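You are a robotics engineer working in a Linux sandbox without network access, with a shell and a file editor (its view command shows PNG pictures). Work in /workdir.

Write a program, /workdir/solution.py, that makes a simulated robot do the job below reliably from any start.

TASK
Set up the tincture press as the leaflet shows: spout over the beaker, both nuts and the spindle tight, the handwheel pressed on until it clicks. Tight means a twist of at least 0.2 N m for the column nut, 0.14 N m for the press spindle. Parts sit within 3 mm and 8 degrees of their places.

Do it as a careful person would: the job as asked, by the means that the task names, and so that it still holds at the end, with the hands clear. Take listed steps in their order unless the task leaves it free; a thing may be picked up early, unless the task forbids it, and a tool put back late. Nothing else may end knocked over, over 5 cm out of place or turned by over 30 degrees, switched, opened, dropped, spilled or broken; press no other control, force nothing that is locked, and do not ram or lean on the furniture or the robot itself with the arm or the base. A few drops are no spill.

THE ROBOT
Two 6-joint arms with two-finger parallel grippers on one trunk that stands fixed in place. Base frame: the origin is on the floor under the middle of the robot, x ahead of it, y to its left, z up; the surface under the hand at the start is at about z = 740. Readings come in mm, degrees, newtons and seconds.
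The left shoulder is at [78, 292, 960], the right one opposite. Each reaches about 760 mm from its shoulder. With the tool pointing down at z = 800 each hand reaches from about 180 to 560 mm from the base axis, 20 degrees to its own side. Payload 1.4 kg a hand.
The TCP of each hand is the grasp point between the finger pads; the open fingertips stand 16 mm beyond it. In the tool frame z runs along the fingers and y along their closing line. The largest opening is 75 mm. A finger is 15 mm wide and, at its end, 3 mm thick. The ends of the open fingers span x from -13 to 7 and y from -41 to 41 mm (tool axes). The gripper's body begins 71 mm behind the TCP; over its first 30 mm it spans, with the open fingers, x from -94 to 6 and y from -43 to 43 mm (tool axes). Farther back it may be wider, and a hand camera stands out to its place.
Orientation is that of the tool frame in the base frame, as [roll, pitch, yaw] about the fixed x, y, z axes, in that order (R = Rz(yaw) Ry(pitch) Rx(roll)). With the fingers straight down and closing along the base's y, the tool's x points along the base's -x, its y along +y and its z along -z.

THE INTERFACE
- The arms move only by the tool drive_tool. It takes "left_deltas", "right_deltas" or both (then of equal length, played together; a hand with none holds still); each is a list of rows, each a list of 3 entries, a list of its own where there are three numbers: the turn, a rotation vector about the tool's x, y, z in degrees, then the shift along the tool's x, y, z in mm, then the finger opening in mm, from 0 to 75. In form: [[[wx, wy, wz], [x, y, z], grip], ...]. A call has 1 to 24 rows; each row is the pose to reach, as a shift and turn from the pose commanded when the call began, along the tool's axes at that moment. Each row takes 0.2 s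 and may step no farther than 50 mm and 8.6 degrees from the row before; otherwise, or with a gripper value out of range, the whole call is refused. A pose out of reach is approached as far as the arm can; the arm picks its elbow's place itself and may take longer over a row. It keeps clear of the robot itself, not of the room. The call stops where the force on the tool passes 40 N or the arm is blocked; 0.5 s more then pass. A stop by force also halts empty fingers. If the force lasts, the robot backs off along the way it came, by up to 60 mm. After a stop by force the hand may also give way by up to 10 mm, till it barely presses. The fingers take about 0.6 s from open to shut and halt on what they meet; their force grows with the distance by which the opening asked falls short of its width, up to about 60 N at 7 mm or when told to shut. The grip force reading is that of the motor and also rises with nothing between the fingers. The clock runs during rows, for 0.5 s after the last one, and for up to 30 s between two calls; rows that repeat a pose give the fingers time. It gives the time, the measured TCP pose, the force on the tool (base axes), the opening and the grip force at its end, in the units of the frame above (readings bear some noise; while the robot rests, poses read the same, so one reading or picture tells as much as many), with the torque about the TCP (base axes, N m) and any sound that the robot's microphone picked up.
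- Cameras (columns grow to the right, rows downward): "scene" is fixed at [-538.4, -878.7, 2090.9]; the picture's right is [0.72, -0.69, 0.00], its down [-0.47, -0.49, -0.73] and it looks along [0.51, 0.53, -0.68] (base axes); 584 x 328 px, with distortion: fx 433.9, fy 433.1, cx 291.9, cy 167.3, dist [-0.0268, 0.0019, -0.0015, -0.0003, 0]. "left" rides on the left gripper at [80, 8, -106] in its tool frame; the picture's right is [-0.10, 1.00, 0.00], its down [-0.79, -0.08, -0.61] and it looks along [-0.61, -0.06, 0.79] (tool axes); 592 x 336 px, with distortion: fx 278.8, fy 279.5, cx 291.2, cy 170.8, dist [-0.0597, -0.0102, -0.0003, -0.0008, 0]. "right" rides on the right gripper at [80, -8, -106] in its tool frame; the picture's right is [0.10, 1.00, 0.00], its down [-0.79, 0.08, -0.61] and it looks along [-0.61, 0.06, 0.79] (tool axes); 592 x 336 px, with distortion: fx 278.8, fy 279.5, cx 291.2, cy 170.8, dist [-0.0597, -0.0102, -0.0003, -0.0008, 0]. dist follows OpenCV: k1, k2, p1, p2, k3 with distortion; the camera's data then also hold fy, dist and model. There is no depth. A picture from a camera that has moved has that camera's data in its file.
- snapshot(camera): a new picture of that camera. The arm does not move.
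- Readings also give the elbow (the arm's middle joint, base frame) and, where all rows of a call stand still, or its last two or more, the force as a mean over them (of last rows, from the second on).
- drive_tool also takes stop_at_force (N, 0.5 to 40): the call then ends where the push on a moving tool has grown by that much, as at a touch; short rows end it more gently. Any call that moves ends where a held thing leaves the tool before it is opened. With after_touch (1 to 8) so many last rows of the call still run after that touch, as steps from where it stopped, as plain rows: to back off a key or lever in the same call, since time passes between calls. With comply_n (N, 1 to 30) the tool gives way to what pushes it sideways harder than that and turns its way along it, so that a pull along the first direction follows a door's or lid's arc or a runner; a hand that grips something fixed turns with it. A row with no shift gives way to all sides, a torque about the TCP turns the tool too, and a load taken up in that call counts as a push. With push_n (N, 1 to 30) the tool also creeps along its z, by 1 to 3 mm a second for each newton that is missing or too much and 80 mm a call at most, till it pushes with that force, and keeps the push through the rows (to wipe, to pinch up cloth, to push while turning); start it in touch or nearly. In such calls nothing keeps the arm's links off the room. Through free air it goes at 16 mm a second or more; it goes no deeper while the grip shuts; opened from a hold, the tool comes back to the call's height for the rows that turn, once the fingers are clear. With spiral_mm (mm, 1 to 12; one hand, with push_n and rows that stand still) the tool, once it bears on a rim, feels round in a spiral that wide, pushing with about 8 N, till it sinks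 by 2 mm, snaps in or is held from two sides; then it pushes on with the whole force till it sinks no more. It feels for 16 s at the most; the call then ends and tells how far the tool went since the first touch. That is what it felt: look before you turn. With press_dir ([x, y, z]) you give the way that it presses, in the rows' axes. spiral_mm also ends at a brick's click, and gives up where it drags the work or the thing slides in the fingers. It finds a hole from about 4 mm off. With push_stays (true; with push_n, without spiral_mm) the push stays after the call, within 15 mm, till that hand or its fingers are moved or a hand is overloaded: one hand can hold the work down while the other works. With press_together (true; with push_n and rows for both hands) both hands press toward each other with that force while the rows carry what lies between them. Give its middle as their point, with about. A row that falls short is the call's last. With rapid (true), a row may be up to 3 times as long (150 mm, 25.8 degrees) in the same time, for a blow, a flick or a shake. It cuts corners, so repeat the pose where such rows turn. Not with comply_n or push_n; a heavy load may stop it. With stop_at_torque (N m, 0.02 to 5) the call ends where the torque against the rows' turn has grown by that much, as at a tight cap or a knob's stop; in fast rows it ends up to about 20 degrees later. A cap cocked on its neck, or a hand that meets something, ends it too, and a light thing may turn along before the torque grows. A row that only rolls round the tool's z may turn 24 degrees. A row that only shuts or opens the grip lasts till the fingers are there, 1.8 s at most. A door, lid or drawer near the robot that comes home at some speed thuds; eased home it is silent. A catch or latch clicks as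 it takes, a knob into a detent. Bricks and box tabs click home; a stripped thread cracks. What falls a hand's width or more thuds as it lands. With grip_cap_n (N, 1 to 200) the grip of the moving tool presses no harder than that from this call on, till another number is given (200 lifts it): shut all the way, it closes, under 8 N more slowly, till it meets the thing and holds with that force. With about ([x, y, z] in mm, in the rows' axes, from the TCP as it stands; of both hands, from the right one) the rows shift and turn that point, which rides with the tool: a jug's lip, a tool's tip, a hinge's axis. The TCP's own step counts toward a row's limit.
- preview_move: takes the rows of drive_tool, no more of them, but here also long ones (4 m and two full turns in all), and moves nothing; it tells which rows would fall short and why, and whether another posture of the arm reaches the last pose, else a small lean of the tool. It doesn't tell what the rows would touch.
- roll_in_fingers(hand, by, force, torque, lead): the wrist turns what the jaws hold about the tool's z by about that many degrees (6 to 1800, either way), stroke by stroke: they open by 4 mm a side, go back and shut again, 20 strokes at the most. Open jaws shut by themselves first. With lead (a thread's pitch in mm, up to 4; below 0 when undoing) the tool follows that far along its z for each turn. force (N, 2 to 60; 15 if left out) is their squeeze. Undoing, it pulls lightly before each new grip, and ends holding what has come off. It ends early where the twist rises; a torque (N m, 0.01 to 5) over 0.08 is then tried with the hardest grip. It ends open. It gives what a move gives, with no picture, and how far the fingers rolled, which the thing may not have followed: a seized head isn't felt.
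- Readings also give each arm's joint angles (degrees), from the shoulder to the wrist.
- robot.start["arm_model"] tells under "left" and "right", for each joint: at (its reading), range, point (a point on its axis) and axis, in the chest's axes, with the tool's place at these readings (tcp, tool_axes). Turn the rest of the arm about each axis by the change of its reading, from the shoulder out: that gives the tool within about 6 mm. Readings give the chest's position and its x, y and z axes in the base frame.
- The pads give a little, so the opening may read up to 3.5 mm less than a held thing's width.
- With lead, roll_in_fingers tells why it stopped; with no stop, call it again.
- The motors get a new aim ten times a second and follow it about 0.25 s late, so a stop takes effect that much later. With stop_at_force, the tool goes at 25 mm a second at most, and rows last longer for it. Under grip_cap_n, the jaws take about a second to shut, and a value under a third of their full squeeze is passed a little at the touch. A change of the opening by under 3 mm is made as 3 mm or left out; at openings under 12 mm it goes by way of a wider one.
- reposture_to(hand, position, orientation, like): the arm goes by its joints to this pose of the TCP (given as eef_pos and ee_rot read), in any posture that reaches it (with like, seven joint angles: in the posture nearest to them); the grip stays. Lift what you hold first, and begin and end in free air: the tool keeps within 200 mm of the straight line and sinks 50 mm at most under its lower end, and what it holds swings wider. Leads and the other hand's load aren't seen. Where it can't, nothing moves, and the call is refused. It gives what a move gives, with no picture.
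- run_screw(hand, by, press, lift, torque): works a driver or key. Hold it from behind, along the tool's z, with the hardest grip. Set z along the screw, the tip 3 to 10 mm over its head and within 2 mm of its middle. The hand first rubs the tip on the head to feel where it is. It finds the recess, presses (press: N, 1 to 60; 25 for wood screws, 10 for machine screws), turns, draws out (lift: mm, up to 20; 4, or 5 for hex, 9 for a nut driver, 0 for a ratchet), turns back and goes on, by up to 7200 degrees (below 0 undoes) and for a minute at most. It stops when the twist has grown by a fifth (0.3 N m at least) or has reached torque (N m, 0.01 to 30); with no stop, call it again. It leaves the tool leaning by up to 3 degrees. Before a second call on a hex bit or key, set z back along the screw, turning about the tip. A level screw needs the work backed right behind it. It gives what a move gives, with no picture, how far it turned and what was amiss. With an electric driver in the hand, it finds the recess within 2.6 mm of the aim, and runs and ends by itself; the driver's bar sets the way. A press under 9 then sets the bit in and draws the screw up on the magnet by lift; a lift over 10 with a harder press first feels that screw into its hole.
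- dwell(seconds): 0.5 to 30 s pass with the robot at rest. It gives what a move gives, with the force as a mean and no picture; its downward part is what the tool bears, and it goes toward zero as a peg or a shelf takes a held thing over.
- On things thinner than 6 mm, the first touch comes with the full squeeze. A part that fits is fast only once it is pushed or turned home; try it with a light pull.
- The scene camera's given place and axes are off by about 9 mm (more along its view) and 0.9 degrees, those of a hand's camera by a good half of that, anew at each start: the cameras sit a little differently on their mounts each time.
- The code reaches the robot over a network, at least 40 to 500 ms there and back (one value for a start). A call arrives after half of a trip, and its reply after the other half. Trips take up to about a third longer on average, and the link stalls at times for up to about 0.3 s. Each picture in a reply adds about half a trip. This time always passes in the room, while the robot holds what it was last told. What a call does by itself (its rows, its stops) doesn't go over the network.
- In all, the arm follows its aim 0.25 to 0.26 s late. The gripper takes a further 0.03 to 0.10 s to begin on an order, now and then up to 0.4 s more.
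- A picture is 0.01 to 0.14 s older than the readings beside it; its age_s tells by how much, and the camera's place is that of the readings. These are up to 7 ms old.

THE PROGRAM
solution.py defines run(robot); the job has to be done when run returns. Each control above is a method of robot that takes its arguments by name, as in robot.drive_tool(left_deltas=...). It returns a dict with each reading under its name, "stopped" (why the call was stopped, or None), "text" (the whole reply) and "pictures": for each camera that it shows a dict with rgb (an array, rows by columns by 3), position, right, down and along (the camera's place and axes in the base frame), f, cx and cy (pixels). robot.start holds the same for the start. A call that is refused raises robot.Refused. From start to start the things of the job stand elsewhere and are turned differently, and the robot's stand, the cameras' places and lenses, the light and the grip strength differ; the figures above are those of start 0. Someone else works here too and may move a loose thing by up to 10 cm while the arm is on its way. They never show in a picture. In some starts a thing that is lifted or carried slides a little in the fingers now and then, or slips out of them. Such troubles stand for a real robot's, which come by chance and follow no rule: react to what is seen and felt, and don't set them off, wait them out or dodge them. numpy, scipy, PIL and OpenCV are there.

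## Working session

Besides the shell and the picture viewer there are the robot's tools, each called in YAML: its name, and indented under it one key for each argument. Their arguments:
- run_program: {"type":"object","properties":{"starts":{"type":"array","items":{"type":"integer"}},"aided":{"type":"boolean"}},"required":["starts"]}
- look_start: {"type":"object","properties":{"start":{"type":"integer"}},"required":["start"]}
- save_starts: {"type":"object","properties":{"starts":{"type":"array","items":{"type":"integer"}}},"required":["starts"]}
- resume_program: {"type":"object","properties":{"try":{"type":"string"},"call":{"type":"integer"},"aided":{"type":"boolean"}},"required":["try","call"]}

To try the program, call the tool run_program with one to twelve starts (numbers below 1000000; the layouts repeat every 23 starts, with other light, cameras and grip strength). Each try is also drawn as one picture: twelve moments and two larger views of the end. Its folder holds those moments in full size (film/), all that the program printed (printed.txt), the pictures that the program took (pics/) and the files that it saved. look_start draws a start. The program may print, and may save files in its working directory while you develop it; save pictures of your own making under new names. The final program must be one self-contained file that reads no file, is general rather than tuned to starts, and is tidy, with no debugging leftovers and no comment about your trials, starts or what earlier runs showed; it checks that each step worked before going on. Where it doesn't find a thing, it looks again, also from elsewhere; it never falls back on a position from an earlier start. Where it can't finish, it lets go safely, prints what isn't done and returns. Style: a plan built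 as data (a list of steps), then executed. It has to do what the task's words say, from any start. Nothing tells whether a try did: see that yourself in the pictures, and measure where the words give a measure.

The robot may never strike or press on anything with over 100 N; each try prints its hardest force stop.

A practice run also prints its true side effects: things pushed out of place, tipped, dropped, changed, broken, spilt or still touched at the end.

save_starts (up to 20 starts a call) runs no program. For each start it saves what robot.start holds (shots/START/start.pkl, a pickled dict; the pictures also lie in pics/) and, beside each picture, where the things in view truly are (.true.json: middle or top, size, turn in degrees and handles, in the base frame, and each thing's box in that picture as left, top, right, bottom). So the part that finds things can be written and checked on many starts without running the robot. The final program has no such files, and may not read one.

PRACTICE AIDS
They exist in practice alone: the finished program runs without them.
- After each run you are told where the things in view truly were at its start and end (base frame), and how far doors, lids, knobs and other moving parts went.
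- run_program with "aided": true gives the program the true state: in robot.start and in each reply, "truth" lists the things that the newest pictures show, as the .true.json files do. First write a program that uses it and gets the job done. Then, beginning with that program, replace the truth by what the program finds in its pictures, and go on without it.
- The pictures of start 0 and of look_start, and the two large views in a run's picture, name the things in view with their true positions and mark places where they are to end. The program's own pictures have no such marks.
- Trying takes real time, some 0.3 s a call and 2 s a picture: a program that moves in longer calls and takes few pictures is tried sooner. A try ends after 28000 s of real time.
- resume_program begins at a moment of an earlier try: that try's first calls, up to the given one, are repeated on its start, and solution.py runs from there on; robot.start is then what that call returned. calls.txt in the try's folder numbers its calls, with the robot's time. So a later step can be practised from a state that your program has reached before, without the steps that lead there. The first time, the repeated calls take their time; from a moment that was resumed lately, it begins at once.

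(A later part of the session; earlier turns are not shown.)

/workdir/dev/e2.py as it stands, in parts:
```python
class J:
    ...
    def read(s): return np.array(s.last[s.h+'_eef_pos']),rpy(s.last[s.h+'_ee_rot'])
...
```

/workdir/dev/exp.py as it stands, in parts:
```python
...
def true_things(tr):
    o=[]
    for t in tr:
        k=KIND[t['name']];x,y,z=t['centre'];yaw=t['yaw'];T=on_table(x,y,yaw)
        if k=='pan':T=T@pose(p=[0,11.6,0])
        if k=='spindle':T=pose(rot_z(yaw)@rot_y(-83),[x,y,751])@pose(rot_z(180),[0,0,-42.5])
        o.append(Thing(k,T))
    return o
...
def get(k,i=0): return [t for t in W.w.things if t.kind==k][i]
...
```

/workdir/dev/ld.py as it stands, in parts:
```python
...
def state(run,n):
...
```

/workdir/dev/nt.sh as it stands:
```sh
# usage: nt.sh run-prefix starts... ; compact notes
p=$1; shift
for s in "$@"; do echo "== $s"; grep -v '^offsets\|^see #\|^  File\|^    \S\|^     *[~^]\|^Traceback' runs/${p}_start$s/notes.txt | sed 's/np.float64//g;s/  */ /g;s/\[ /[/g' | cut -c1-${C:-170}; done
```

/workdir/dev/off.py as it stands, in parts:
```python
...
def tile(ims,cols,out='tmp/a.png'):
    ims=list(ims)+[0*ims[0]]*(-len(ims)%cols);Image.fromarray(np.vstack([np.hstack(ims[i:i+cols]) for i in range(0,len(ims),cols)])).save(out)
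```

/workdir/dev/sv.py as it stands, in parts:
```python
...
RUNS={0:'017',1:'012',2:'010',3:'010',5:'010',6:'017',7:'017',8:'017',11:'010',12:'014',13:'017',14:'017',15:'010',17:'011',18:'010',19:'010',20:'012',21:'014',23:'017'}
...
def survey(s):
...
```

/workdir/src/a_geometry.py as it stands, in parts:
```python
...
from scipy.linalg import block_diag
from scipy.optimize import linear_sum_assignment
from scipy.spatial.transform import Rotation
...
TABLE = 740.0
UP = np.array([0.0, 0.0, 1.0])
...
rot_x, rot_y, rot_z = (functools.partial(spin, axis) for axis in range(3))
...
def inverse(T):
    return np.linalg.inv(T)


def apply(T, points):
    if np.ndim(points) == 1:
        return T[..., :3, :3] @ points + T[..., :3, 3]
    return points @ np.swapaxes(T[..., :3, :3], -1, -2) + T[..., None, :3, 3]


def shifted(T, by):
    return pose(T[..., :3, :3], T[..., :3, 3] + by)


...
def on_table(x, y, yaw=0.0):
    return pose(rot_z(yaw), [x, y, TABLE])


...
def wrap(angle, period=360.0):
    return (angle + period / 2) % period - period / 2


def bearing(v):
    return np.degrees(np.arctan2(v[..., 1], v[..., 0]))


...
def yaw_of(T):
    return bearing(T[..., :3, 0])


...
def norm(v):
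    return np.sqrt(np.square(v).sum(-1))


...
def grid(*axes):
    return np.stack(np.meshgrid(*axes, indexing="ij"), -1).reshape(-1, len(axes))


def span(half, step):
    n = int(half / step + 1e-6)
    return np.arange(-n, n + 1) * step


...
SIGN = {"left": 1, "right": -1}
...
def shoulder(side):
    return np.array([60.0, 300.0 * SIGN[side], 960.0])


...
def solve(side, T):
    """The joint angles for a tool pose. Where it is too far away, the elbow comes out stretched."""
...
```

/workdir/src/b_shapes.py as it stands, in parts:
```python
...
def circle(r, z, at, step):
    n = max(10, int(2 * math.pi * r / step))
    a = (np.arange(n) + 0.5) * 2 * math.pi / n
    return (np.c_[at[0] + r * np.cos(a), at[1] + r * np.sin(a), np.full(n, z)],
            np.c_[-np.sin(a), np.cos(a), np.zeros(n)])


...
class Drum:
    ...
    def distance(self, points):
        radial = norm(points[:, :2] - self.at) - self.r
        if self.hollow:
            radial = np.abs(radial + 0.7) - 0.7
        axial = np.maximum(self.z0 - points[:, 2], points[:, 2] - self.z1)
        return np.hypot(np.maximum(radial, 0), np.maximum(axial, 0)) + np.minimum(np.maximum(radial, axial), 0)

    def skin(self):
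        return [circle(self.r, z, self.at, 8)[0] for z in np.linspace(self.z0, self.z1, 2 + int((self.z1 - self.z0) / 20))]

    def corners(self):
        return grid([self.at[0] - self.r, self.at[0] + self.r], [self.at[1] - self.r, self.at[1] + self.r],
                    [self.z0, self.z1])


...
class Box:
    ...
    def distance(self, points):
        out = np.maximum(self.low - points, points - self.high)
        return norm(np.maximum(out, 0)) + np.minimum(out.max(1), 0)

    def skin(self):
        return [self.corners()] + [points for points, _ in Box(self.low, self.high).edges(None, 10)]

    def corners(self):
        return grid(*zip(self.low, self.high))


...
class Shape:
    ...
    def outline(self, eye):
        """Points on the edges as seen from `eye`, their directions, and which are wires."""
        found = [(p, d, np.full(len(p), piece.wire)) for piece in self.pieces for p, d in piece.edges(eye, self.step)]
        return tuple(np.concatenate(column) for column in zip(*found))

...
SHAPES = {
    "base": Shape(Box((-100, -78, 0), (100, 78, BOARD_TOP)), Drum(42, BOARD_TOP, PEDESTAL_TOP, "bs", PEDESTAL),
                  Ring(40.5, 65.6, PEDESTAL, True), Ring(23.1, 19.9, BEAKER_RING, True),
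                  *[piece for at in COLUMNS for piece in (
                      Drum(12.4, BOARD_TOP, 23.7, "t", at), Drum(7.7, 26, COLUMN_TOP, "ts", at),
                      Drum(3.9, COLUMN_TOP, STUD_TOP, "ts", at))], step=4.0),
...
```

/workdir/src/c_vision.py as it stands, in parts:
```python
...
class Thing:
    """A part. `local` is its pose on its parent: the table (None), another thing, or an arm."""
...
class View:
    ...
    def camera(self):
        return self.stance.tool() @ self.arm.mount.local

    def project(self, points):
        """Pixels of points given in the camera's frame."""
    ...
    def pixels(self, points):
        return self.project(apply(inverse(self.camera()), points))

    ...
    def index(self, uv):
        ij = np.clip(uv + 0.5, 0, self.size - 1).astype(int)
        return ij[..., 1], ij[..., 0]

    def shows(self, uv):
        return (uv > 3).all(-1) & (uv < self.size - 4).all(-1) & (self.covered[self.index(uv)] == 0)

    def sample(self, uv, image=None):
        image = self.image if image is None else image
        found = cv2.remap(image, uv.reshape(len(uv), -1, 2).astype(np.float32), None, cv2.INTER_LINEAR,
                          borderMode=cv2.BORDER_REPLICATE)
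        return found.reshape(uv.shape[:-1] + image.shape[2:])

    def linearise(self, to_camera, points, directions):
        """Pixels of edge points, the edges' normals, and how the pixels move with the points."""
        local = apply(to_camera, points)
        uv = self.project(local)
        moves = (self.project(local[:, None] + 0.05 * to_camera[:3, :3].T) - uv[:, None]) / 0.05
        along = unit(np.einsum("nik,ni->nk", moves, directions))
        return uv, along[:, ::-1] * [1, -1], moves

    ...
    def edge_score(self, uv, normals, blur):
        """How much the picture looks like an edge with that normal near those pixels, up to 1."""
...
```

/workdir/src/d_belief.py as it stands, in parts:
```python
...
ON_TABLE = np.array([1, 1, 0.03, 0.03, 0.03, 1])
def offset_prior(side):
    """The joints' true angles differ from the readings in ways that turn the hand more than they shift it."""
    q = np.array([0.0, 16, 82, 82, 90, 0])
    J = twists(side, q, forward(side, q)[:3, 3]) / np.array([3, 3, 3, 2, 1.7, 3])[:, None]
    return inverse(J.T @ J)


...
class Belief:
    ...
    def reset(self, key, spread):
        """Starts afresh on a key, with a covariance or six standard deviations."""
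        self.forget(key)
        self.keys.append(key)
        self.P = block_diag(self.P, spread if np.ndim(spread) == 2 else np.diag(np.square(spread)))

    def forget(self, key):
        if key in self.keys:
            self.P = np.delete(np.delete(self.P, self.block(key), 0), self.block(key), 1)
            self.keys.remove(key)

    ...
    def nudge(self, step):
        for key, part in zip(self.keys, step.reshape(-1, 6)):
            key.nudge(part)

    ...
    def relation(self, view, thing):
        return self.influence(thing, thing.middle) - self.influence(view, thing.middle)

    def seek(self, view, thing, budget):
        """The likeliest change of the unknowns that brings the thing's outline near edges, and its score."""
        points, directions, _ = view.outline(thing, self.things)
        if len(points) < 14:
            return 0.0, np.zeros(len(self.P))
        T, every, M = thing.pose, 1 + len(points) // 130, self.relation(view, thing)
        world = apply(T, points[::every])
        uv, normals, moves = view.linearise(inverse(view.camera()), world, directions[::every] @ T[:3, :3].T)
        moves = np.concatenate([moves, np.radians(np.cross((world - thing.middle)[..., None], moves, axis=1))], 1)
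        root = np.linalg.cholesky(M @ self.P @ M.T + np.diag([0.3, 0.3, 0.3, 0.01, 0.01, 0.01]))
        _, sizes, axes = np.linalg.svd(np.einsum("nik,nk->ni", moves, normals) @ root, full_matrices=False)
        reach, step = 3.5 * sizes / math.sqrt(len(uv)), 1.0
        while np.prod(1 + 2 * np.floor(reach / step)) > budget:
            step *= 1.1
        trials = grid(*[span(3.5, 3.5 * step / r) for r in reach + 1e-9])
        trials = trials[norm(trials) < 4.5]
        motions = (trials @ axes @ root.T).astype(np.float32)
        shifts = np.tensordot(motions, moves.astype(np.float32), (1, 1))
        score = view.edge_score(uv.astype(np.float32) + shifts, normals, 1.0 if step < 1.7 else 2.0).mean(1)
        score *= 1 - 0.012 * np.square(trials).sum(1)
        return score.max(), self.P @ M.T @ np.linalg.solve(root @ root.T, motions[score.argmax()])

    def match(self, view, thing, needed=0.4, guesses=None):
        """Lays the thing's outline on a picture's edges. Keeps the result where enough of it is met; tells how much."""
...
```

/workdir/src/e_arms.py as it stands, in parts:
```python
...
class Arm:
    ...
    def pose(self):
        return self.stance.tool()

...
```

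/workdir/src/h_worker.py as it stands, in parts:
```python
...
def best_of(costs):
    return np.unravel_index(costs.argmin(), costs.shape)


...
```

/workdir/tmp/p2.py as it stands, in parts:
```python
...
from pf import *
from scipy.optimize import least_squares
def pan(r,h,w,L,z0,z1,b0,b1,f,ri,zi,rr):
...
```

```bash
cd /workdir && cat > src/g_finding.py <<'E'


# ---------------------------------------------------------------- finding the parts

# Brightness, red against green and yellow against blue, as logarithms and compared with the table.
TONES = {"block": (-0.8, 0.51, 0.51), "plate": (-0.7, -0.58, -0.99), "herb": (-1.0, -0.19, 0.3),
         "wheel": (-1.35, -0.04, -0.15), "piston": (0.15, -0.04, -0.11), "base": (-1.0, 0.33, 0.3),
         "rest": (-0.5, 0.22, 0.35), "pan": (-0.2, -0.06, -0.18), "bar": (0.25, -0.06, -0.18),
         "basket": (-0.85, -0.01, -0.02), "nut": (-0.45, 0.24, 0.95), "spindle": (-0.1, -0.06, -0.16),
         "beaker": (-0.05, -0.1, -0.15)}
LANDMARKS = ("block", "plate", "herb", "wheel", "piston")
# The yaws that a part's footprint tells apart, and the further turns that only its edges do.
YAWS = {"base": (span(85, 8), (0, -4, 4, 180, 176, 184)), "bar": (span(87, 6), (0, -3, 3)),
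        "rest": (span(45, 15), (0, -7, 7)), "spindle": (span(85, 10), (0, -5, 5, 180, 175, 185)),
        "pan": ((0,), span(180, 10))}
CELL = 4.0
CELLS = grid(np.arange(130, 860, CELL), span(860, CELL)).reshape(-1, len(span(860, CELL)), 2)
IN_REACH = np.min([norm(CELLS - shoulder(side)[:2]) for side in SIGN], 0) < 790


def lying(kind, x, y, yaw=0.0):
    """The pose of a part that lies on the table by itself."""
    flat = pose(rot_y(-83), [42, 0, 6.5]) if kind == "spindle" else pose()
    return on_table(x, y, yaw) @ flat


def from_above(view, height):
    """The picture's tones over the table's cells, as if all in it were at one height, and which cells it shows."""
    points = apply(inverse(view.camera()), np.dstack([CELLS, np.full(CELLS.shape[:2], TABLE + height)]))
    uv = view.project(points)
    tones = np.log(view.sample(uv) + 8) @ np.array([[1 / 3, 1, 0.5], [1 / 3, -1, 0.5], [1 / 3, 0, -1]], np.float32)
    return tones, view.shows(uv) & (points[..., 2] > 40) & (norm(points) < 800)


def table_tone(views):
    """The commonest tone where the table is bound to be."""
    middle = (np.abs(CELLS[..., 0] - 430) < 190) & (np.abs(CELLS[..., 1]) < 450)
    return np.median(np.vstack([tones[shown & middle] for tones, shown in (from_above(v, 0) for v in views)]), 0)


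@functools.lru_cache(maxsize=None)
def footprint(kind, yaw):
    """Masks of the cells that a part covers, and of those just around it."""
    shape = SHAPES[kind]
    steps = span(1.1 * shape.radius + 20, CELL)
    body = np.zeros((len(steps), len(steps)), np.uint8)
    for solid in shape.solids[:3 if kind == "spindle" else 1]:
        points = 0.85 * apply(lying(kind, 0, 0, yaw), np.vstack(solid.skin()))[:, 1::-1]
        cv2.fillConvexPoly(body, cv2.convexHull((16 * (points - steps[0]) / CELL).astype(np.int32)), 1, shift=4)
    apart = CELL * cv2.distanceTransform(1 - body, cv2.DIST_L2, 3) - 0.15 * shape.high[1]
    return [(mask / mask.sum()).astype(np.float32) for mask in (body, (apart > 5) & (apart < 18))]


def colour_fit(views, kind, yaws):
    """For each yaw and cell: how much it looks like a part of that colour with bare table around it."""
    tone = np.array(TONES[kind])
    height = 11 if kind == "spindle" else 0.6 * SHAPES[kind].solids[0].corners()[:, 2].max()
    layers = np.zeros((3, *CELLS.shape[:2]), np.float32)
    for view in views:
        tones, shown = from_above(view, height)
        shown = shown * (300 / np.maximum(norm(CELLS - view.camera()[:2, 3]), 300)) ** 2
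        alike, bare, shaded = (np.exp(-0.5 * np.square((tones - view.arm.table_tone - mean) / spread).sum(-1))
                               for mean, spread in ((tone, [0.45, 0.035, 0.045] + np.abs(tone) * [0, 0.2, 0.22]),
                                                    (0, (0.35, 0.04, 0.05)), (0, (0.7, 0.045, 0.06))))
        layers += shown * np.array([np.ones(bare.shape), np.maximum(alike - bare, 0), shaded])

    def share(layer, mask):
        return cv2.filter2D(layer / np.maximum(layers[0], 0.3), -1, mask) / np.maximum(
            cv2.filter2D(np.minimum(layers[0] / 0.3, 1), -1, mask), 0.7)

    return np.array([share(layers[1], body) * share(layers[2], around)
                     for body, around in (footprint(kind, yaw) for yaw in yaws)])


def edge_fit(view, thing, others):
    """How well a thing's outline meets edges near by, how many points it has, and its middle's pixel there."""
    points, directions, _ = view.outline(thing, others)
    if len(points) < 14:
        return 0.0, 0, None
    T, every = thing.pose, 1 + len(points) // 120
    uv, normals, _ = view.linearise(inverse(view.camera()), apply(T, points[::every]), directions[::every] @ T[:3, :3].T)
    shifts = grid(span(6, 1), span(6, 1))
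    scores = view.edge_score(uv + shifts[:, None], normals, 1.0).mean(1)
    return scores.max(), len(points), view.pixels(thing.middle) + shifts[scores.argmax()]


def sightings(views, kind, allowed, others=()):
    """Scores and poses of what may be a part of that kind among the allowed cells, the best first."""
    yaws, turns = YAWS.get(kind, ((0,), (0,)))
    maps = colour_fit(views, kind, yaws)
    colour, found = maps.max(0) * allowed, []
    floor = max(0.04, 0.25 * colour.max())
    while len(found) < 4 and colour.max() > floor:
        cell = best_of(-colour)
        yaw, fits = yaws[maps[(slice(None), *cell)].argmax()], []
        for turn in turns:
            thing = Thing(kind, lying(kind, *CELLS[cell], yaw + turn))
            scores, counts = np.array([edge_fit(view, thing, others)[:2] for view in views]).T
            weights = counts * (scores + 0.05) ** 2
            fits.append((scores @ weights / (weights.sum() + 1e-9), thing.local))
        edges, T = max(fits, key=lambda fit: fit[0])
        found.append((colour[cell] * min(edges / 0.4, 1.3) ** 2, T))
        colour[norm(CELLS - CELLS[cell]) < 15 + thing.shape.radius] = 0
    return sorted(found, key=lambda entry: -entry[0])


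def line_up(belief, views):
    """Learns the arms' errors roughly, from boldly coloured parts that several pictures show."""
    seen = [(score, Thing(kind, T), view) for kind in LANDMARKS for view in views
            for score, T in sightings([view], kind, IN_REACH)[:1] if score > 0.25]
    marks = {}
    for _, thing, view in sorted(seen, key=lambda entry: -entry[0]):
        pixel = edge_fit(view, thing, ())[2]
        if thing.kind not in marks:
            marks[thing.kind] = thing
            belief.reset(thing, 100 * ON_TABLE)
        belief.sight(view, marks[thing.kind], pixel)
    for thing in marks.values():
        belief.forget(thing)


def pick_out(belief, views, thing, allowed=IN_REACH):
    """Looks for a part among the allowed cells and, where its outline fits, puts it there."""
    others = [other for other in belief.things if other is not thing]
    for other in others:
        cells = apply(inverse(other.pose), np.c_[CELLS.reshape(-1, 2), np.full(IN_REACH.size, TABLE + 8)])
        if other.parent is None:
            allowed = allowed & (other.shape.solids[0].distance(cells) > 8).reshape(IN_REACH.shape)
    for score, T in sightings(views, thing.kind, allowed, others)[:2]:
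        trial = Thing(thing.kind, T)
        belief.reset(trial, (5, 5, 0.03, 0.03, 0.03, 4) if thing.kind != "spindle" else (1, 4, 4, 4, 1, 1))
        nearest_first = sorted(views, key=lambda view: norm(view.camera()[:3, 3] - trial.middle))
        support = max(belief.match(view, trial, 0.5) for view in nearest_first) if score > 0.07 else 0
        if support >= 0.5:
            belief.forget(thing)
            belief.keys[belief.keys.index(trial)] = thing
            thing.parent, thing.local, thing.support = None, trial.local, support
            belief.things[:] = others + [thing]
            return score
        belief.forget(trial)
    return 0.0
E
python - <<'E'
s=open('/workdir/src/d_belief.py').read()
s=s.replace('''    def seek(self, view, thing, budget):''','''    def sight(self, view, thing, pixel):
        """Takes in that a thing's middle shows at a pixel, unless that is out of the question."""
        start, x = self.P, np.zeros(len(self.P))
        for _ in range(3):
            uv, _, moves = view.linearise(inverse(view.camera()), thing.middle[None], UP[None])
            H = moves[0].T @ self.relation(view, thing)[:3]
            spread, miss = H @ start @ H.T + 2.25 * np.eye(2), pixel - uv[0] + H @ x
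            if miss @ np.linalg.solve(spread, miss) > 20:
                return self.nudge(-x)
            gain = start @ H.T @ inverse(spread)
            self.nudge(gain @ miss - x)
            x = gain @ miss
        self.P = start - gain @ spread @ gain.T

    def seek(self, view, thing, budget):''')
open('/workdir/src/d_belief.py','w').write(s)
E
cat > tmp/det.py <<'E'
import sys;sys.path.insert(0,'dev')
from sv import *
cv2.setNumThreads(1)
for s in ([int(x) for x in sys.argv[2:]] or list(RUNS)[int(sys.argv[1])::2]):
    B,arms,V=survey(s);T=true_things(s);t0=time.process_time();out=[];E=[]
    for a in arms:a.table_tone=table_tone([v for v in V if v.arm is a])
    line_up(B,V);t1=time.process_time()
    for k in [k for k in TONES for _ in range(1+(k=='nut'))]:
        t=Thing(k,pose());sc=pick_out(B,V,t)
        if not sc:out.append(f'NO {k}');continue
        u=min([u for u in T if u.kind==k],key=lambda u:norm(t.middle-u.middle));d=norm(t.middle-u.middle);c=2 if k=='spindle' else 0;dy=wrap(bearing(t.pose[:3,c])-bearing(u.pose[:3,c]),dict(bar=180,rest=90,base=360,pan=360,spindle=360).get(k,1));E.append(d)
        if d>20 or abs(dy)>8 or sc<.2 or t.support<.6:out.append(f'{k} d{d:.0f} y{dy:.0f} sc{sc:.2f} s{t.support:.2f}')
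    print(s,f'{t1-t0:.0f}+{time.process_time()-t1:.0f}s med {np.median(E):.0f}','; '.join(out),flush=True)
E
export OPENBLAS_NUM_THREADS=1; python tmp/det.py 0 & python tmp/det.py 1; wait
```

```text
0 2+7s med 9 herb d4 y-0 sc0.68 s0.56; base d27 y-91 sc0.07 s0.56; pan d10 y94 sc0.98 s0.62; NO basket
1 2+7s med 29 block d31 y0 sc0.48 s0.90; wheel d29 y-0 sc0.81 s0.80; base d28 y-2 sc0.28 s0.73; rest d34 y-4 sc0.79 s0.87; pan d17 y14 sc0.66 s0.75; bar d42 y-3 sc0.41 s0.87; nut d35 y0 sc0.55 s0.95; nut d29 y-0 sc0.37 s0.95; spindle d30 y-3 sc0.19 s0.64; beaker d26 y-0 sc0.16 s0.50
3 2+7s med 9 base d22 y-94 sc0.08 s0.64; beaker d9 y0 sc0.16 s0.53
2 2+7s med 10 pan d22 y51 sc0.78 s0.73; basket d23 y-0 sc0.23 s0.62
5 2+6s med 12 NO rest; pan d14 y-165 sc0.64 s0.73; bar d833 y52 sc0.13 s0.67; NO basket; spindle d10 y0 sc0.20 s0.56
7 2+8s med 18 plate d24 y0 sc0.47 s0.95; base d32 y-91 sc0.13 s0.67; pan d23 y-1 sc0.33 s0.60; bar d29 y-1 sc0.24 s0.72; nut d23 y-0 sc0.51 s0.96; spindle d24 y1 sc0.27 s0.71; beaker d12 y-0 sc0.36 s0.56
11 2+7s med 5 NO base; spindle d916 y-150 sc0.23 s0.75
13 2+7s med 8 pan d5 y-3 sc0.37 s0.60; basket d3 y0 sc0.08 s0.66; NO spindle
15 2+7s med 10 base d34 y93 sc0.15 s0.67; NO bar
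18 2+7s med 9 NO base; pan d5 y16 sc0.73 s0.66; beaker d15 y0 sc0.38 s0.59
20 2+7s med 10 NO base; pan d11 y-6 sc0.75 s0.55; basket d6 y0 sc0.18 s0.98; spindle d24 y-174 sc0.32 s0.62
23 2+7s med 7 NO base; pan d7 y17 sc0.90 s0.84; NO basketTraceback (most recent call last):
  File "/workdir/tmp/det.py", line 7, in <module>
    line_up(B,V);t1=time.process_time()
    ~~~~~~~^^^^^
  File "/workdir/src/g_finding.py", line 117, in line_up
    belief.sight(view, marks[thing.kind], pixel)
    ~~~~~~~~~~~~^^^^^^^^^^^^^^^^^^^^^^^^^^^^^^^^
  File "/workdir/src/d_belief.py", line 89, in sight
    spread, miss = H @ start @ H.T + 2.25 * np.eye(2), pixel - uv[0] + H @ x
                                                       ~~~~~~^~~~~~~
TypeError: unsupported operand type(s) for -: 'NoneType' and 'float'
```

```bash
cd /workdir && python - <<'E'
s=open('/workdir/src/d_belief.py').read()
a=s.index("    def sight(self");b=s.index("    def seek(self")
open('/workdir/src/d_belief.py','w').write(s[:a]+s[b:])
s=open('/workdir/src/g_finding.py').read()
a=s.index("def line_up(");b=s.index("def pick_out(")
s=s[:a]+'''def line_up(belief, views):
    """Learns the arms' errors roughly, from boldly coloured parts that several pictures show."""
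    seen = [(kind, view, score, Thing(kind, T)) for kind in LANDMARKS for view in views
            for score, T in sightings([view], kind, IN_REACH)[:1] if score > 0.25]
    pixels = np.array([edge_fit(view, thing, ())[2] for _, view, _, thing in seen])
    arms = list(dict.fromkeys(view.arm for view in views))
    roots = [np.linalg.cholesky(offset_prior(arm.side)) for arm in arms]
    marks = {}
    for kind, _, _, thing in seen:
        votes = sum(score for other_kind, _, score, other in seen
                    if other_kind == kind and norm(other.middle - thing.middle) < 80)
        marks[kind] = max(marks.get(kind, (0,)), (votes, *thing.middle))

    def misses(x):
        for arm, root, error in zip(arms, roots, x.reshape(-1, 3, 2)[:2] if False else x[:12].reshape(2, 6)):
            arm.offset = root @ error
        places = {kind: np.add(mark[1:], [*shift, 0]) for (kind, mark), shift in zip(marks.items(), x[12:].reshape(-1, 2))}
        return np.array([view.pixels(places[kind]) for kind, view, _, _ in seen]) - pixels

    x = np.zeros(12 + 2 * len(marks))
    for doubt in (30, 10, 4, 3):
        weights = 1 / (1 + (norm(misses(x)) / doubt) ** 2) / 2
        x = least_squares(lambda x: np.r_[(misses(x) * weights[:, None]).ravel(), x[:12]], x).x
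    misses(x)
    for arm in arms:
        belief.reset(arm, 0.2 * offset_prior(arm.side))


'''.replace("x.reshape(-1, 3, 2)[:2] if False else ","")+s[b:]
s=s.replace('''        found.append((colour[cell] * min(edges / 0.4, 1.3) ** 2, T))''','''        found.append((colour[cell] * min(edges / 0.4, 1.3) ** 2, T))''')
open('/workdir/src/g_finding.py','w').write(s)
s=open('/workdir/src/a_geometry.py').read()
s=s.replace("import linear_sum_assignment","import least_squares")
open('/workdir/src/a_geometry.py','w').write(s)
E
cat > tmp/map.py <<'E'
import sys;sys.path.insert(0,'dev')
from sv import *
ims=[]
for a in sys.argv[1:]:
    s,k=a.split(':');B,arms,V=survey(int(s))
    for a in arms:a.table_tone=table_tone([v for v in V if v.arm is a])
    line_up(B,V);print(s,arms[0].offset.round(1),arms[1].offset.round(1));acc=0;n=0
    for v in V:
        p=apply(inverse(v.camera()),np.dstack([CELLS,np.full(CELLS.shape[:2],TABLE+11)]));w=from_above(v,11)[1]*(300/np.maximum(norm(CELLS-v.camera()[:2,3]),300))**2;acc=acc+v.sample(v.project(p))*w[...,None];n=n+w
    im=np.clip(1.2*acc/np.maximum(n,.01)[...,None],0,255).astype(np.uint8);m=colour_fit(V,k,YAWS.get(k,((0,),))[0]).max(0);print(k,m.max().round(2),[(round(float(x),2),T[:2,3].round().tolist(),round(float(yaw_of(T)))) for x,T in sightings(V,k,IN_REACH)],[(t.middle[:2].round().tolist(),round(float(yaw_of(t.pose)))) for t in true_things(int(s)) if t.kind==k])
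    ims+=[cv2.resize(x[::-1,::-1],None,fx=2,fy=2) for x in (im,np.dstack([np.clip(m*500,0,255).astype(np.uint8)]*3))]
tile(ims,2)
E
python tmp/map.py 0:base 11:base 5:bar 23:basket
```

```text
0 [ 0.4  0.6 -0.7  0.9  0.3 -2.7] [-0.8  0.3 -0.4  0.5 -1.5  0. ]
base 0.37 [(0.06, [446.0, 212.0], -20), (0.02, [486.0, 388.0], 84)] [([457.0, 246.0], 73)]
11 [-0.2 -0.3 -0.2  0.3 -0.6 -1.4] [-0.8  0.6 -0.9  1.2 -2.2 -1.1]
base 0.33 [(0.14, [406.0, -152.0], -4), (0.02, [378.0, -328.0], 76)] [([408.0, -182.0], 89)]
5 [-0.2  1.  -1.6  1.8  0.4  0. ] [-1.3  2.9 -3.1  3.7 -2.2  0.3]
bar 0.47 [(0.08, [766.0, -48.0], 21), (0.08, [518.0, 792.0], 3), (0.07, [626.0, 792.0], 0), (0.03, [262.0, 588.0], -87)] [([695.0, -113.0], -152)]
23 [ 0.3  0.5 -0.7  0.9 -0.1 -2.8] [-1.1  0.2 -0.1  0.1 -1.8  1. ]
basket 0.27 [(0.08, [238.0, 384.0], 0), (0.02, [210.0, 300.0], 0), (0.01, [250.0, 452.0], 0), (0.01, [130.0, -144.0], 0)] [([230.0, 414.0], 6)]
```

View /workdir/tmp/a.png

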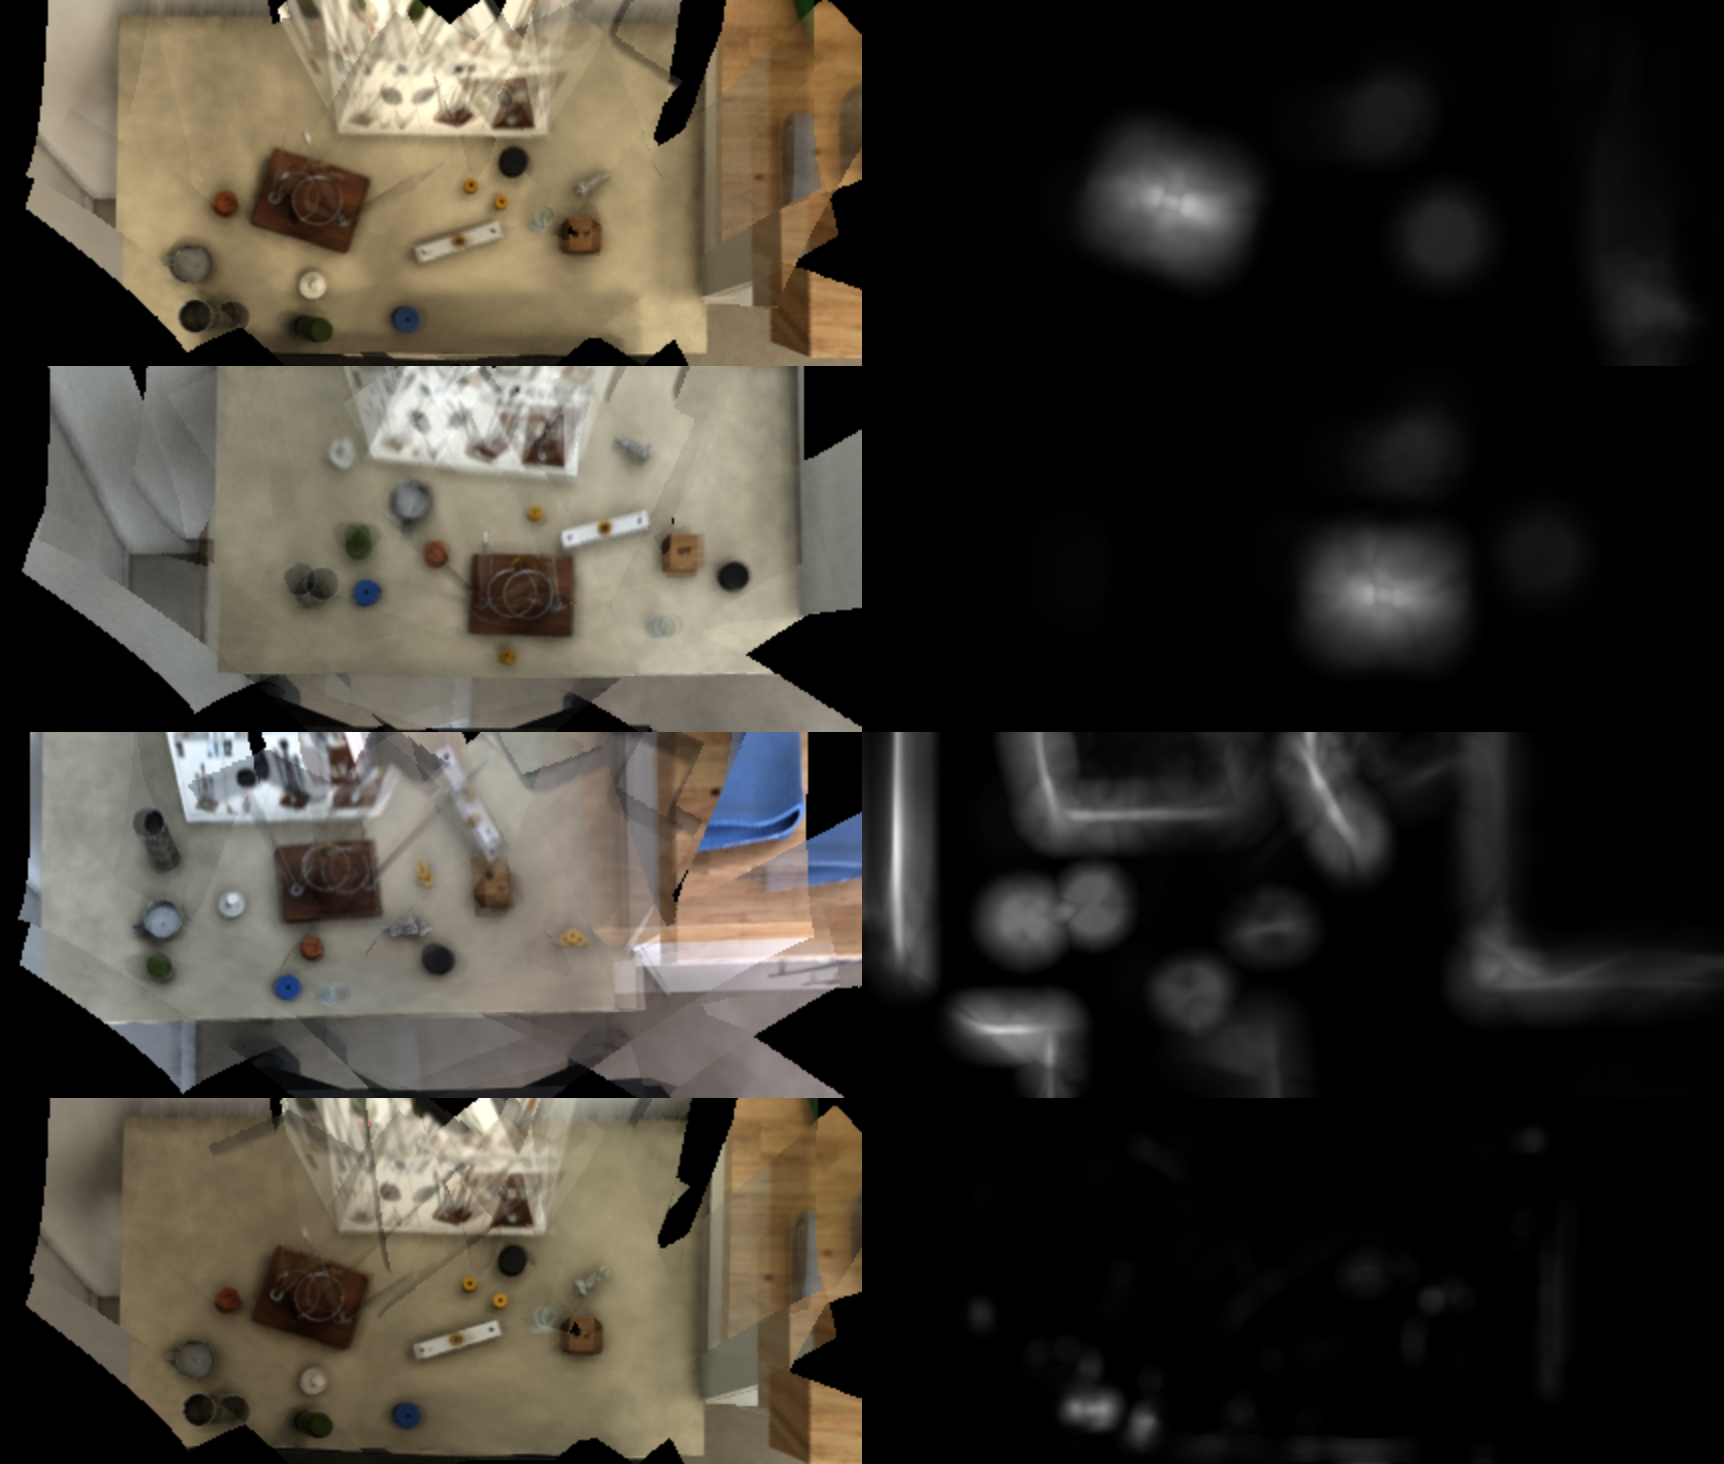

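```bash
cd /workdir && python - <<'E'
s=open('/workdir/src/g_finding.py').read()
a=s.index("def edge_fit(");b=s.index("def pick_out(")
s=s[:a]+'''def edge_fit(views, thing, others):
    """How well a thing's outline meets edges at best when it is shifted over the table, and its pose there."""
    reach = 8 + 0.15 * thing.shape.radius + 0.3 * min(thing.shape.height, 70)
    shifts = grid(*[span(reach, max(reach / 9, 2))] * 2).astype(np.float32)
    total, count, T = 0.0, 0.0, thing.pose
    for view in views:
        points, directions, _ = view.outline(thing, others)
        if len(points) >= 14:
            every = 1 + len(points) // 90
            uv, normals, moves = view.linearise(inverse(view.camera()), apply(T, points[::every]),
                                                directions[::every] @ T[:3, :3].T)
            weight = len(points) * norm(moves).mean() ** 2
            total += weight * view.edge_score(uv + np.tensordot(shifts, moves[:, :2], (1, 1)), normals, 2.0).mean(1)
            count += weight
    return (total.max() / count, shifted(T, np.r_[shifts[total.argmax()], 0])) if count else (0.0, T)


def sightings(views, kind, allowed, others=(), most=4):
    """Scores and poses of what may be a part of that kind among the allowed cells, the best first."""
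    yaws, turns = YAWS.get(kind, ((0,), (0,)))
    maps = colour_fit(views, kind, yaws)
    colour, found = maps.max(0) * allowed, []
    floor = max(0.03, 0.3 * colour.max())
    while len(found) < most and colour.max() > floor:
        cell = best_of(-colour)
        yaw = yaws[maps[(slice(None), *cell)].argmax()]
        edges, T = max((edge_fit(views, Thing(kind, lying(kind, *CELLS[cell], yaw + turn)), others) for turn in turns),
                       key=lambda fit: fit[0])
        found.append((colour[cell] * (edges / 0.3) ** 2, T))
        colour[norm(CELLS - CELLS[cell]) < 15 + SHAPES[kind].radius] = 0
    return sorted(found, key=lambda entry: -entry[0])


def line_up(belief, views, kinds, together):
    """Learns the arms' errors roughly, from boldly coloured parts that several pictures show."""
    seen = [(score, view, Thing(kind, T)) for kind in kinds for view in views
            for score, T in sightings([view], kind, IN_REACH, most=2) if score > 0.25]
    seen.sort(key=lambda entry: -entry[0])
    pixels = np.array([view.pixels(thing.middle) for _, view, thing in seen])
    marks = [next(k for k, (_, _, first) in enumerate(seen)
                  if first.kind == thing.kind and norm(first.middle - thing.middle) < together) for _, _, thing in seen]
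    firsts, marks = np.unique(marks, return_inverse=True)
    places = np.array([seen[k][2].middle for k in firsts])
    arms = list(dict.fromkeys(view.arm for view in views))
    roots = [np.linalg.cholesky(offset_prior(arm.side)) for arm in arms]

    def misses(x):
        for arm, root, error in zip(arms, roots, x[:12].reshape(2, 6)):
            arm.offset = root @ error
        points = (places + np.c_[x[12:].reshape(-1, 2), np.zeros(len(places))])[marks]
        shown = {view: view.pixels(points) for view in views}
        return np.array([shown[view][k] for k, (_, view, _) in enumerate(seen)]) - pixels

    x = np.zeros(12 + 2 * len(places))
    for doubt in (40, 15, 5, 3):
        weights = 0.5 / np.hypot(1, norm(misses(x)) / doubt) ** 2
        x = least_squares(lambda x: np.r_[(misses(x) * weights[:, None]).ravel(), x[:12], x[12:] / 200], x).x
    misses(x)
    for arm in arms:
        belief.reset(arm, 0.2 * offset_prior(arm.side))


'''+s[b:]
s=s.replace('LANDMARKS = ("block", "plate", "herb", "wheel", "piston")','LANDMARKS = ("block", "plate", "herb", "wheel", "piston", "rest")')
s=s.replace('"base": (span(85, 8), (0, -4, 4, 180, 176, 184))','"base": ((0, 30, 60, 90, 120, 150), span(180, 6))')
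s=s.replace("share(layers[1], body) * share(layers[2], around)","share(layers[1], body) * share(layers[2], around) ** 2")
open('/workdir/src/g_finding.py','w').write(s)
for f in ('tmp/det.py','tmp/map.py'):
    s=open(f).read().replace("line_up(B,V)","line_up(B,V,LANDMARKS,110);line_up(B,V,LANDMARKS+('nut',),35)");open(f,'w').write(s)
E
export OPENBLAS_NUM_THREADS=1; python tmp/det.py 0 & python tmp/det.py 1; wait
```

```text
0 7+10s med 8 herb d6 y0 sc0.38 s0.57; pan d1 y38 sc0.60 s0.53; spindle d12 y3 sc0.17 s0.69
1 7+11s med 6 nut d3 y0 sc0.13 s0.96; beaker d6 y-0 sc0.19 s0.62
3 7+9s med 8 pan d22 y178 sc0.38 s0.78; beaker d9 y0 sc0.08 s0.55
2 7+12s med 5 
6 7+8s med 6 pan d1 y-5 sc0.18 s0.72; spindle d403 y96 sc0.21 s0.89
5 7+10s med 4 
8 7+8s med 8 
7 6+11s med 9 rest d11 y-1 sc0.19 s0.90; pan d16 y-5 sc0.26 s0.51; spindle d16 y168 sc0.16 s0.68; beaker d7 y-0 sc0.34 s0.58
12 6+8s med 4 pan d3 y-11 sc0.40 s0.81; spindle d6 y-177 sc0.12 s0.58
11 6+8s med 4 pan d4 y-18 sc0.57 s0.70; spindle d7 y7 sc0.17 s0.53
14 6+9s med 3 pan d8 y-20 sc0.81 s0.57
13 6+8s med 5 
17 7+11s med 15 base d14 y-2 sc0.14 s0.82; rest d23 y-4 sc0.27 s0.99; pan d22 y-14 sc0.60 s0.57; nut d34 y-0 sc0.31 s1.00; nut d13 y-0 sc0.16 s0.98; spindle d11 y-8 sc0.15 s0.76; beaker d18 y-0 sc0.08 s0.50
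15 6+8s med 6 bar d3 y-0 sc0.15 s0.84
19 6+8s med 5 beaker d2 y-0 sc0.35 s0.54
18 6+8s med 6 
21 6+7s med 5 beaker d5 y0 sc0.15 s0.63
20 6+10s med 4 pan d10 y-18 sc0.65 s0.72; spindle d8 y-169 sc0.07 s0.64
23 6+9s med 8 base d7 y-1 sc0.18 s0.77; pan d7 y35 sc0.54 s0.77; spindle d6 y1 sc0.18 s0.76
```

```bash
cd /workdir && export OPENBLAS_NUM_THREADS=1; python tmp/map.py 6:spindle 17:beaker 20:spindle
```

```text
6 [ 0.9 -1.   1.2 -1.   1.  -1.9] [ 1.8  3.6 -4.8  5.7  4.   1.1]
spindle 0.31 [(0.18, [246.0, -383.0], -140), (0.08, [626.0, -561.0], -30), (0.03, [372.0, -330.0], -65), (0.02, [484.0, 124.0], 35)] [([288.0, -357.0], 41)]
17 [ 1.  -0.6  1.2 -1.2  0.8 -2.4] [ 1.5  1.4 -2.7  3.3  2.8 -0.9]
beaker 0.32 [(0.13, [440.0, -308.0], 0), (0.12, [486.0, -118.0], 0), (0.12, [383.0, 331.0], 0), (0.01, [609.0, -154.0], 0)] [([439.0, -299.0], 7)]
20 [ 0.1  0.2 -0.2  0.6 -0.4 -1.9] [ 1.2 -2.1  2.4 -2.7  2.5  1.8]
spindle 0.27 [(0.1, [657.0, -183.0], -165), (0.07, [694.0, 6.0], -55), (0.03, [358.0, 110.0], -85), (0.03, [324.0, 274.0], -155)] [([624.0, 97.0], -46)]
```

View /workdir/tmp/a.png

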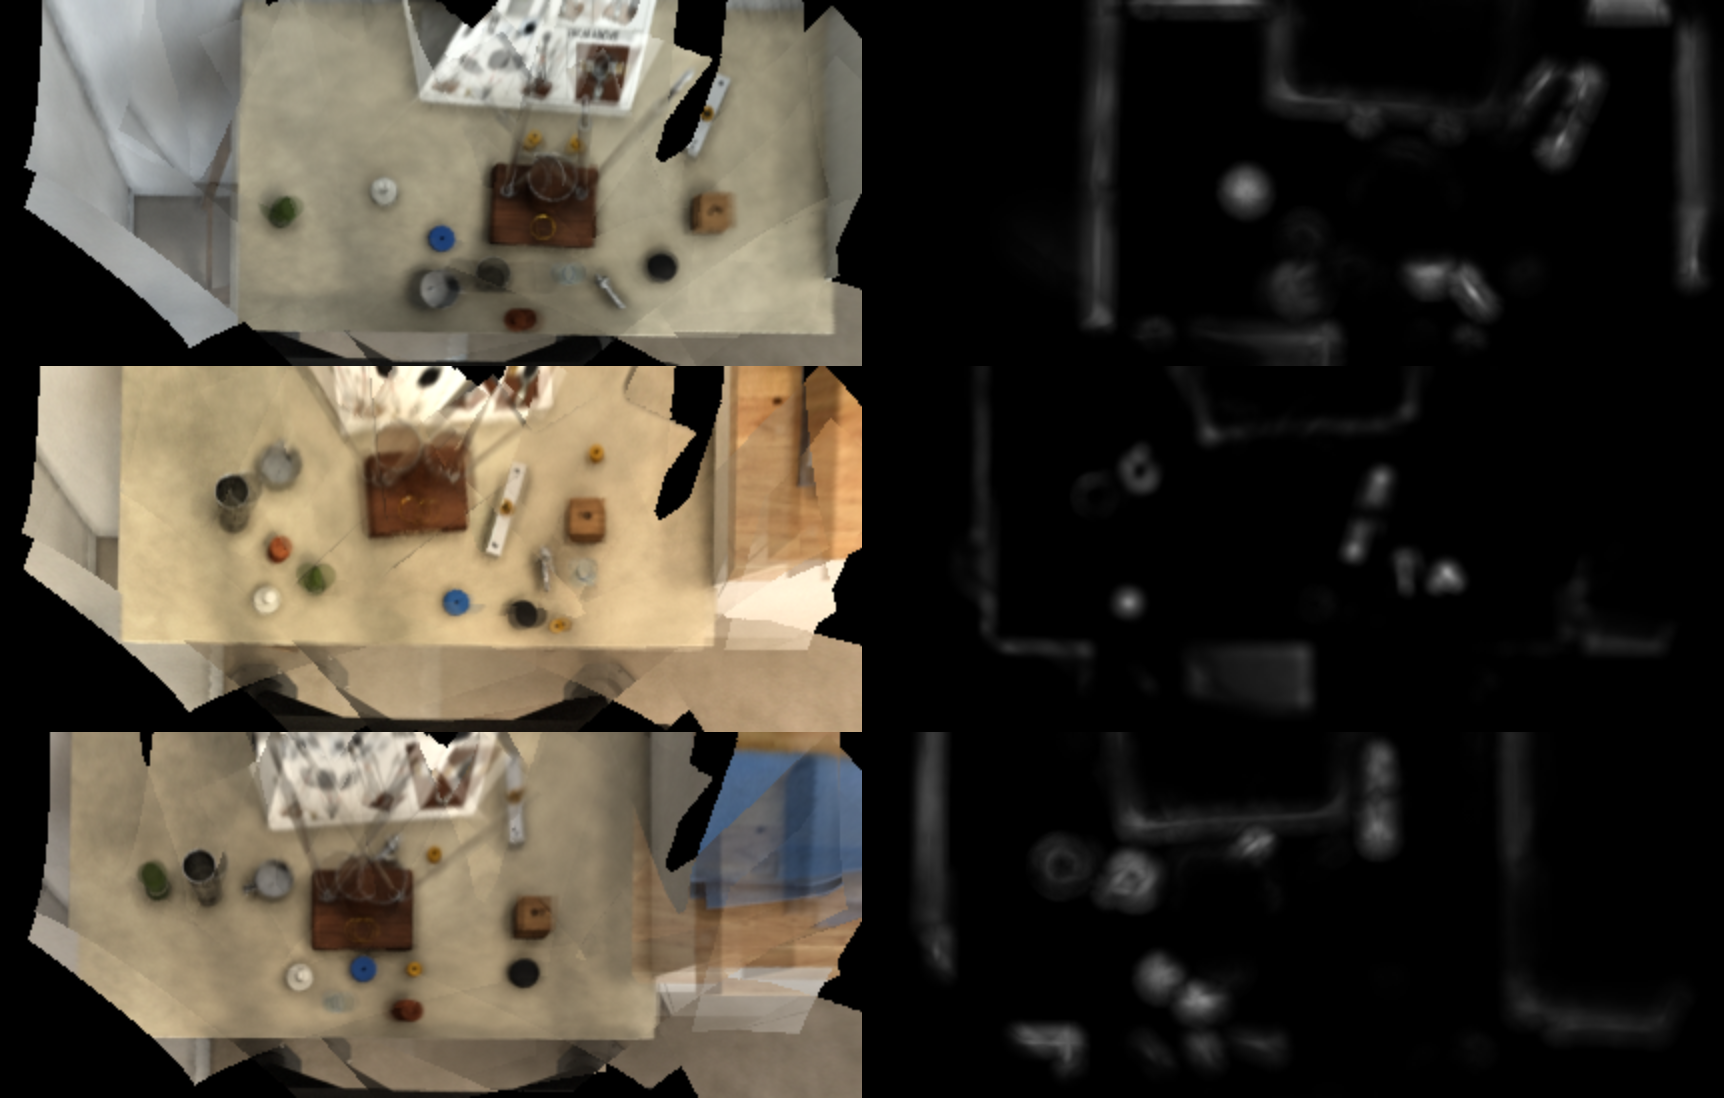

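```bash
cd /workdir && C=130 sh dev/nt.sh 017 6 | sed -n 3,16p; cat > tmp/p2.py <<'E'
import sys;sys.path.insert(0,'dev')
from pf import *
ims=[]
for run,n,j,k in (('017_start0',431,0,'spindle'),('017_start0',457,1,'spindle'),('017_start0',463,0,'spindle'),('017_start7',0,0,'spindle'),('017_start0',690,0,'wheel'),('017_start0',700,1,'wheel'),('017_start0',718,1,'wheel'),('017_start6',0,1,'bar')):
    if n==0:n=int(sorted(glob.glob(f'runs/{run}/o*_{k}_*.jpg'))[-4 if k=='bar' else 2].split('/')[-1][1:4])
    B,V=state(run,n);v=V[min(j,len(V)-1)];t=B.get(k);uv=v.pixels(apply(t.pose,t.shape.skin));c=(uv.max(0)+uv.min(0))/2;h=(uv.max(0)-uv.min(0)).max()/2+14;size=440;S=size/2/h
    A=np.array([[-S,0,size/2+S*c[0]],[0,-S,size/2+S*c[1]]]);im=cv2.warpAffine((255*(v.rgb/255.)**.6).astype(np.uint8),A,(size,size),flags=cv2.INTER_CUBIC)
    for p in v.pixels(apply(t.pose,v.outline(t,B.things)[0]))[::2]@A[:,:2].T+A[:,2]:cv2.circle(im,tuple(p.round().astype(int).tolist()),1,(255,0,0),-1)
    ims.append(im)
tile(ims,4)
E
python tmp/p2.py
```

```text
 in hand [9.2 -0.2 20.1] open 29.9 (38.0, 157.0, 3) s0.63
 cost 1.0
 # 29 hover rel [9.7 6.9 32.3] [0.5 -2.4] s0.83 (220.0, -93.0, 2) pitch 38 reach 430
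 # 32 settle 1.0 err 2.3 rel [2.2 -0.2 28.9] [0.3 0.2] s0.83 (217.0, -91.0, 1)
 # 35 settle 0.5 err 1.3 rel [0.9 -0.6 28.2] [0.3 -0.3] s0.81 (216.0, -92.0, 0)
 # 38 touch rel [1.2 -0.2 27.9] [0.2 -0.2] s0.82 (216.0, -92.0, 0) lag [-0. 2.1 -0.1 0. -0.1 -0.2]
 # 41 press rel [1.3 0. 28.2] [0.7 -0.2] s0.83 (216.0, -92.0, 1) lag [0. 1.9 1.4 -0.3 1.4 -0.2]
 # 47 settle 0.3 err 1.5 rel [0.2 -1.4 28.5] [-0.1 -0.3] s0.84 (216.0, -91.0, 0)
 # 50 settle 0.4 err 1.2 rel [-0.8 -0.7 27.6] [0.1 -0.1] s0.85 (216.0, -91.0, 0)
 # 53 touch rel [-0.9 -0.4 27. ] [0. -0.] s0.84 (215.0, -91.0, 0) lag [-0.1 2.1 -0.1 0.1 -0.1 -0.2]
 # 56 press rel [0.5 -0.4 17.2] [-0.2 -0.1] s0.87 (205.0, -91.0, 0) lag [-0. 0.8 0.6 0.3 1.4 -0.1]
 # 59 down rel [0.3 0.1 16.9] [1.9 -0.1] s0.82 (205.0, -91.0, 2)
 # 62 down rel [0.7 0.2 16.9] [1.4 -0.1] s0.80 (205.0, -92.0, 1)
 # 65 down rel [0.5 0.2 16.9] [1.3 -0.2] s0.88 (205.0, -92.0, 1)
```

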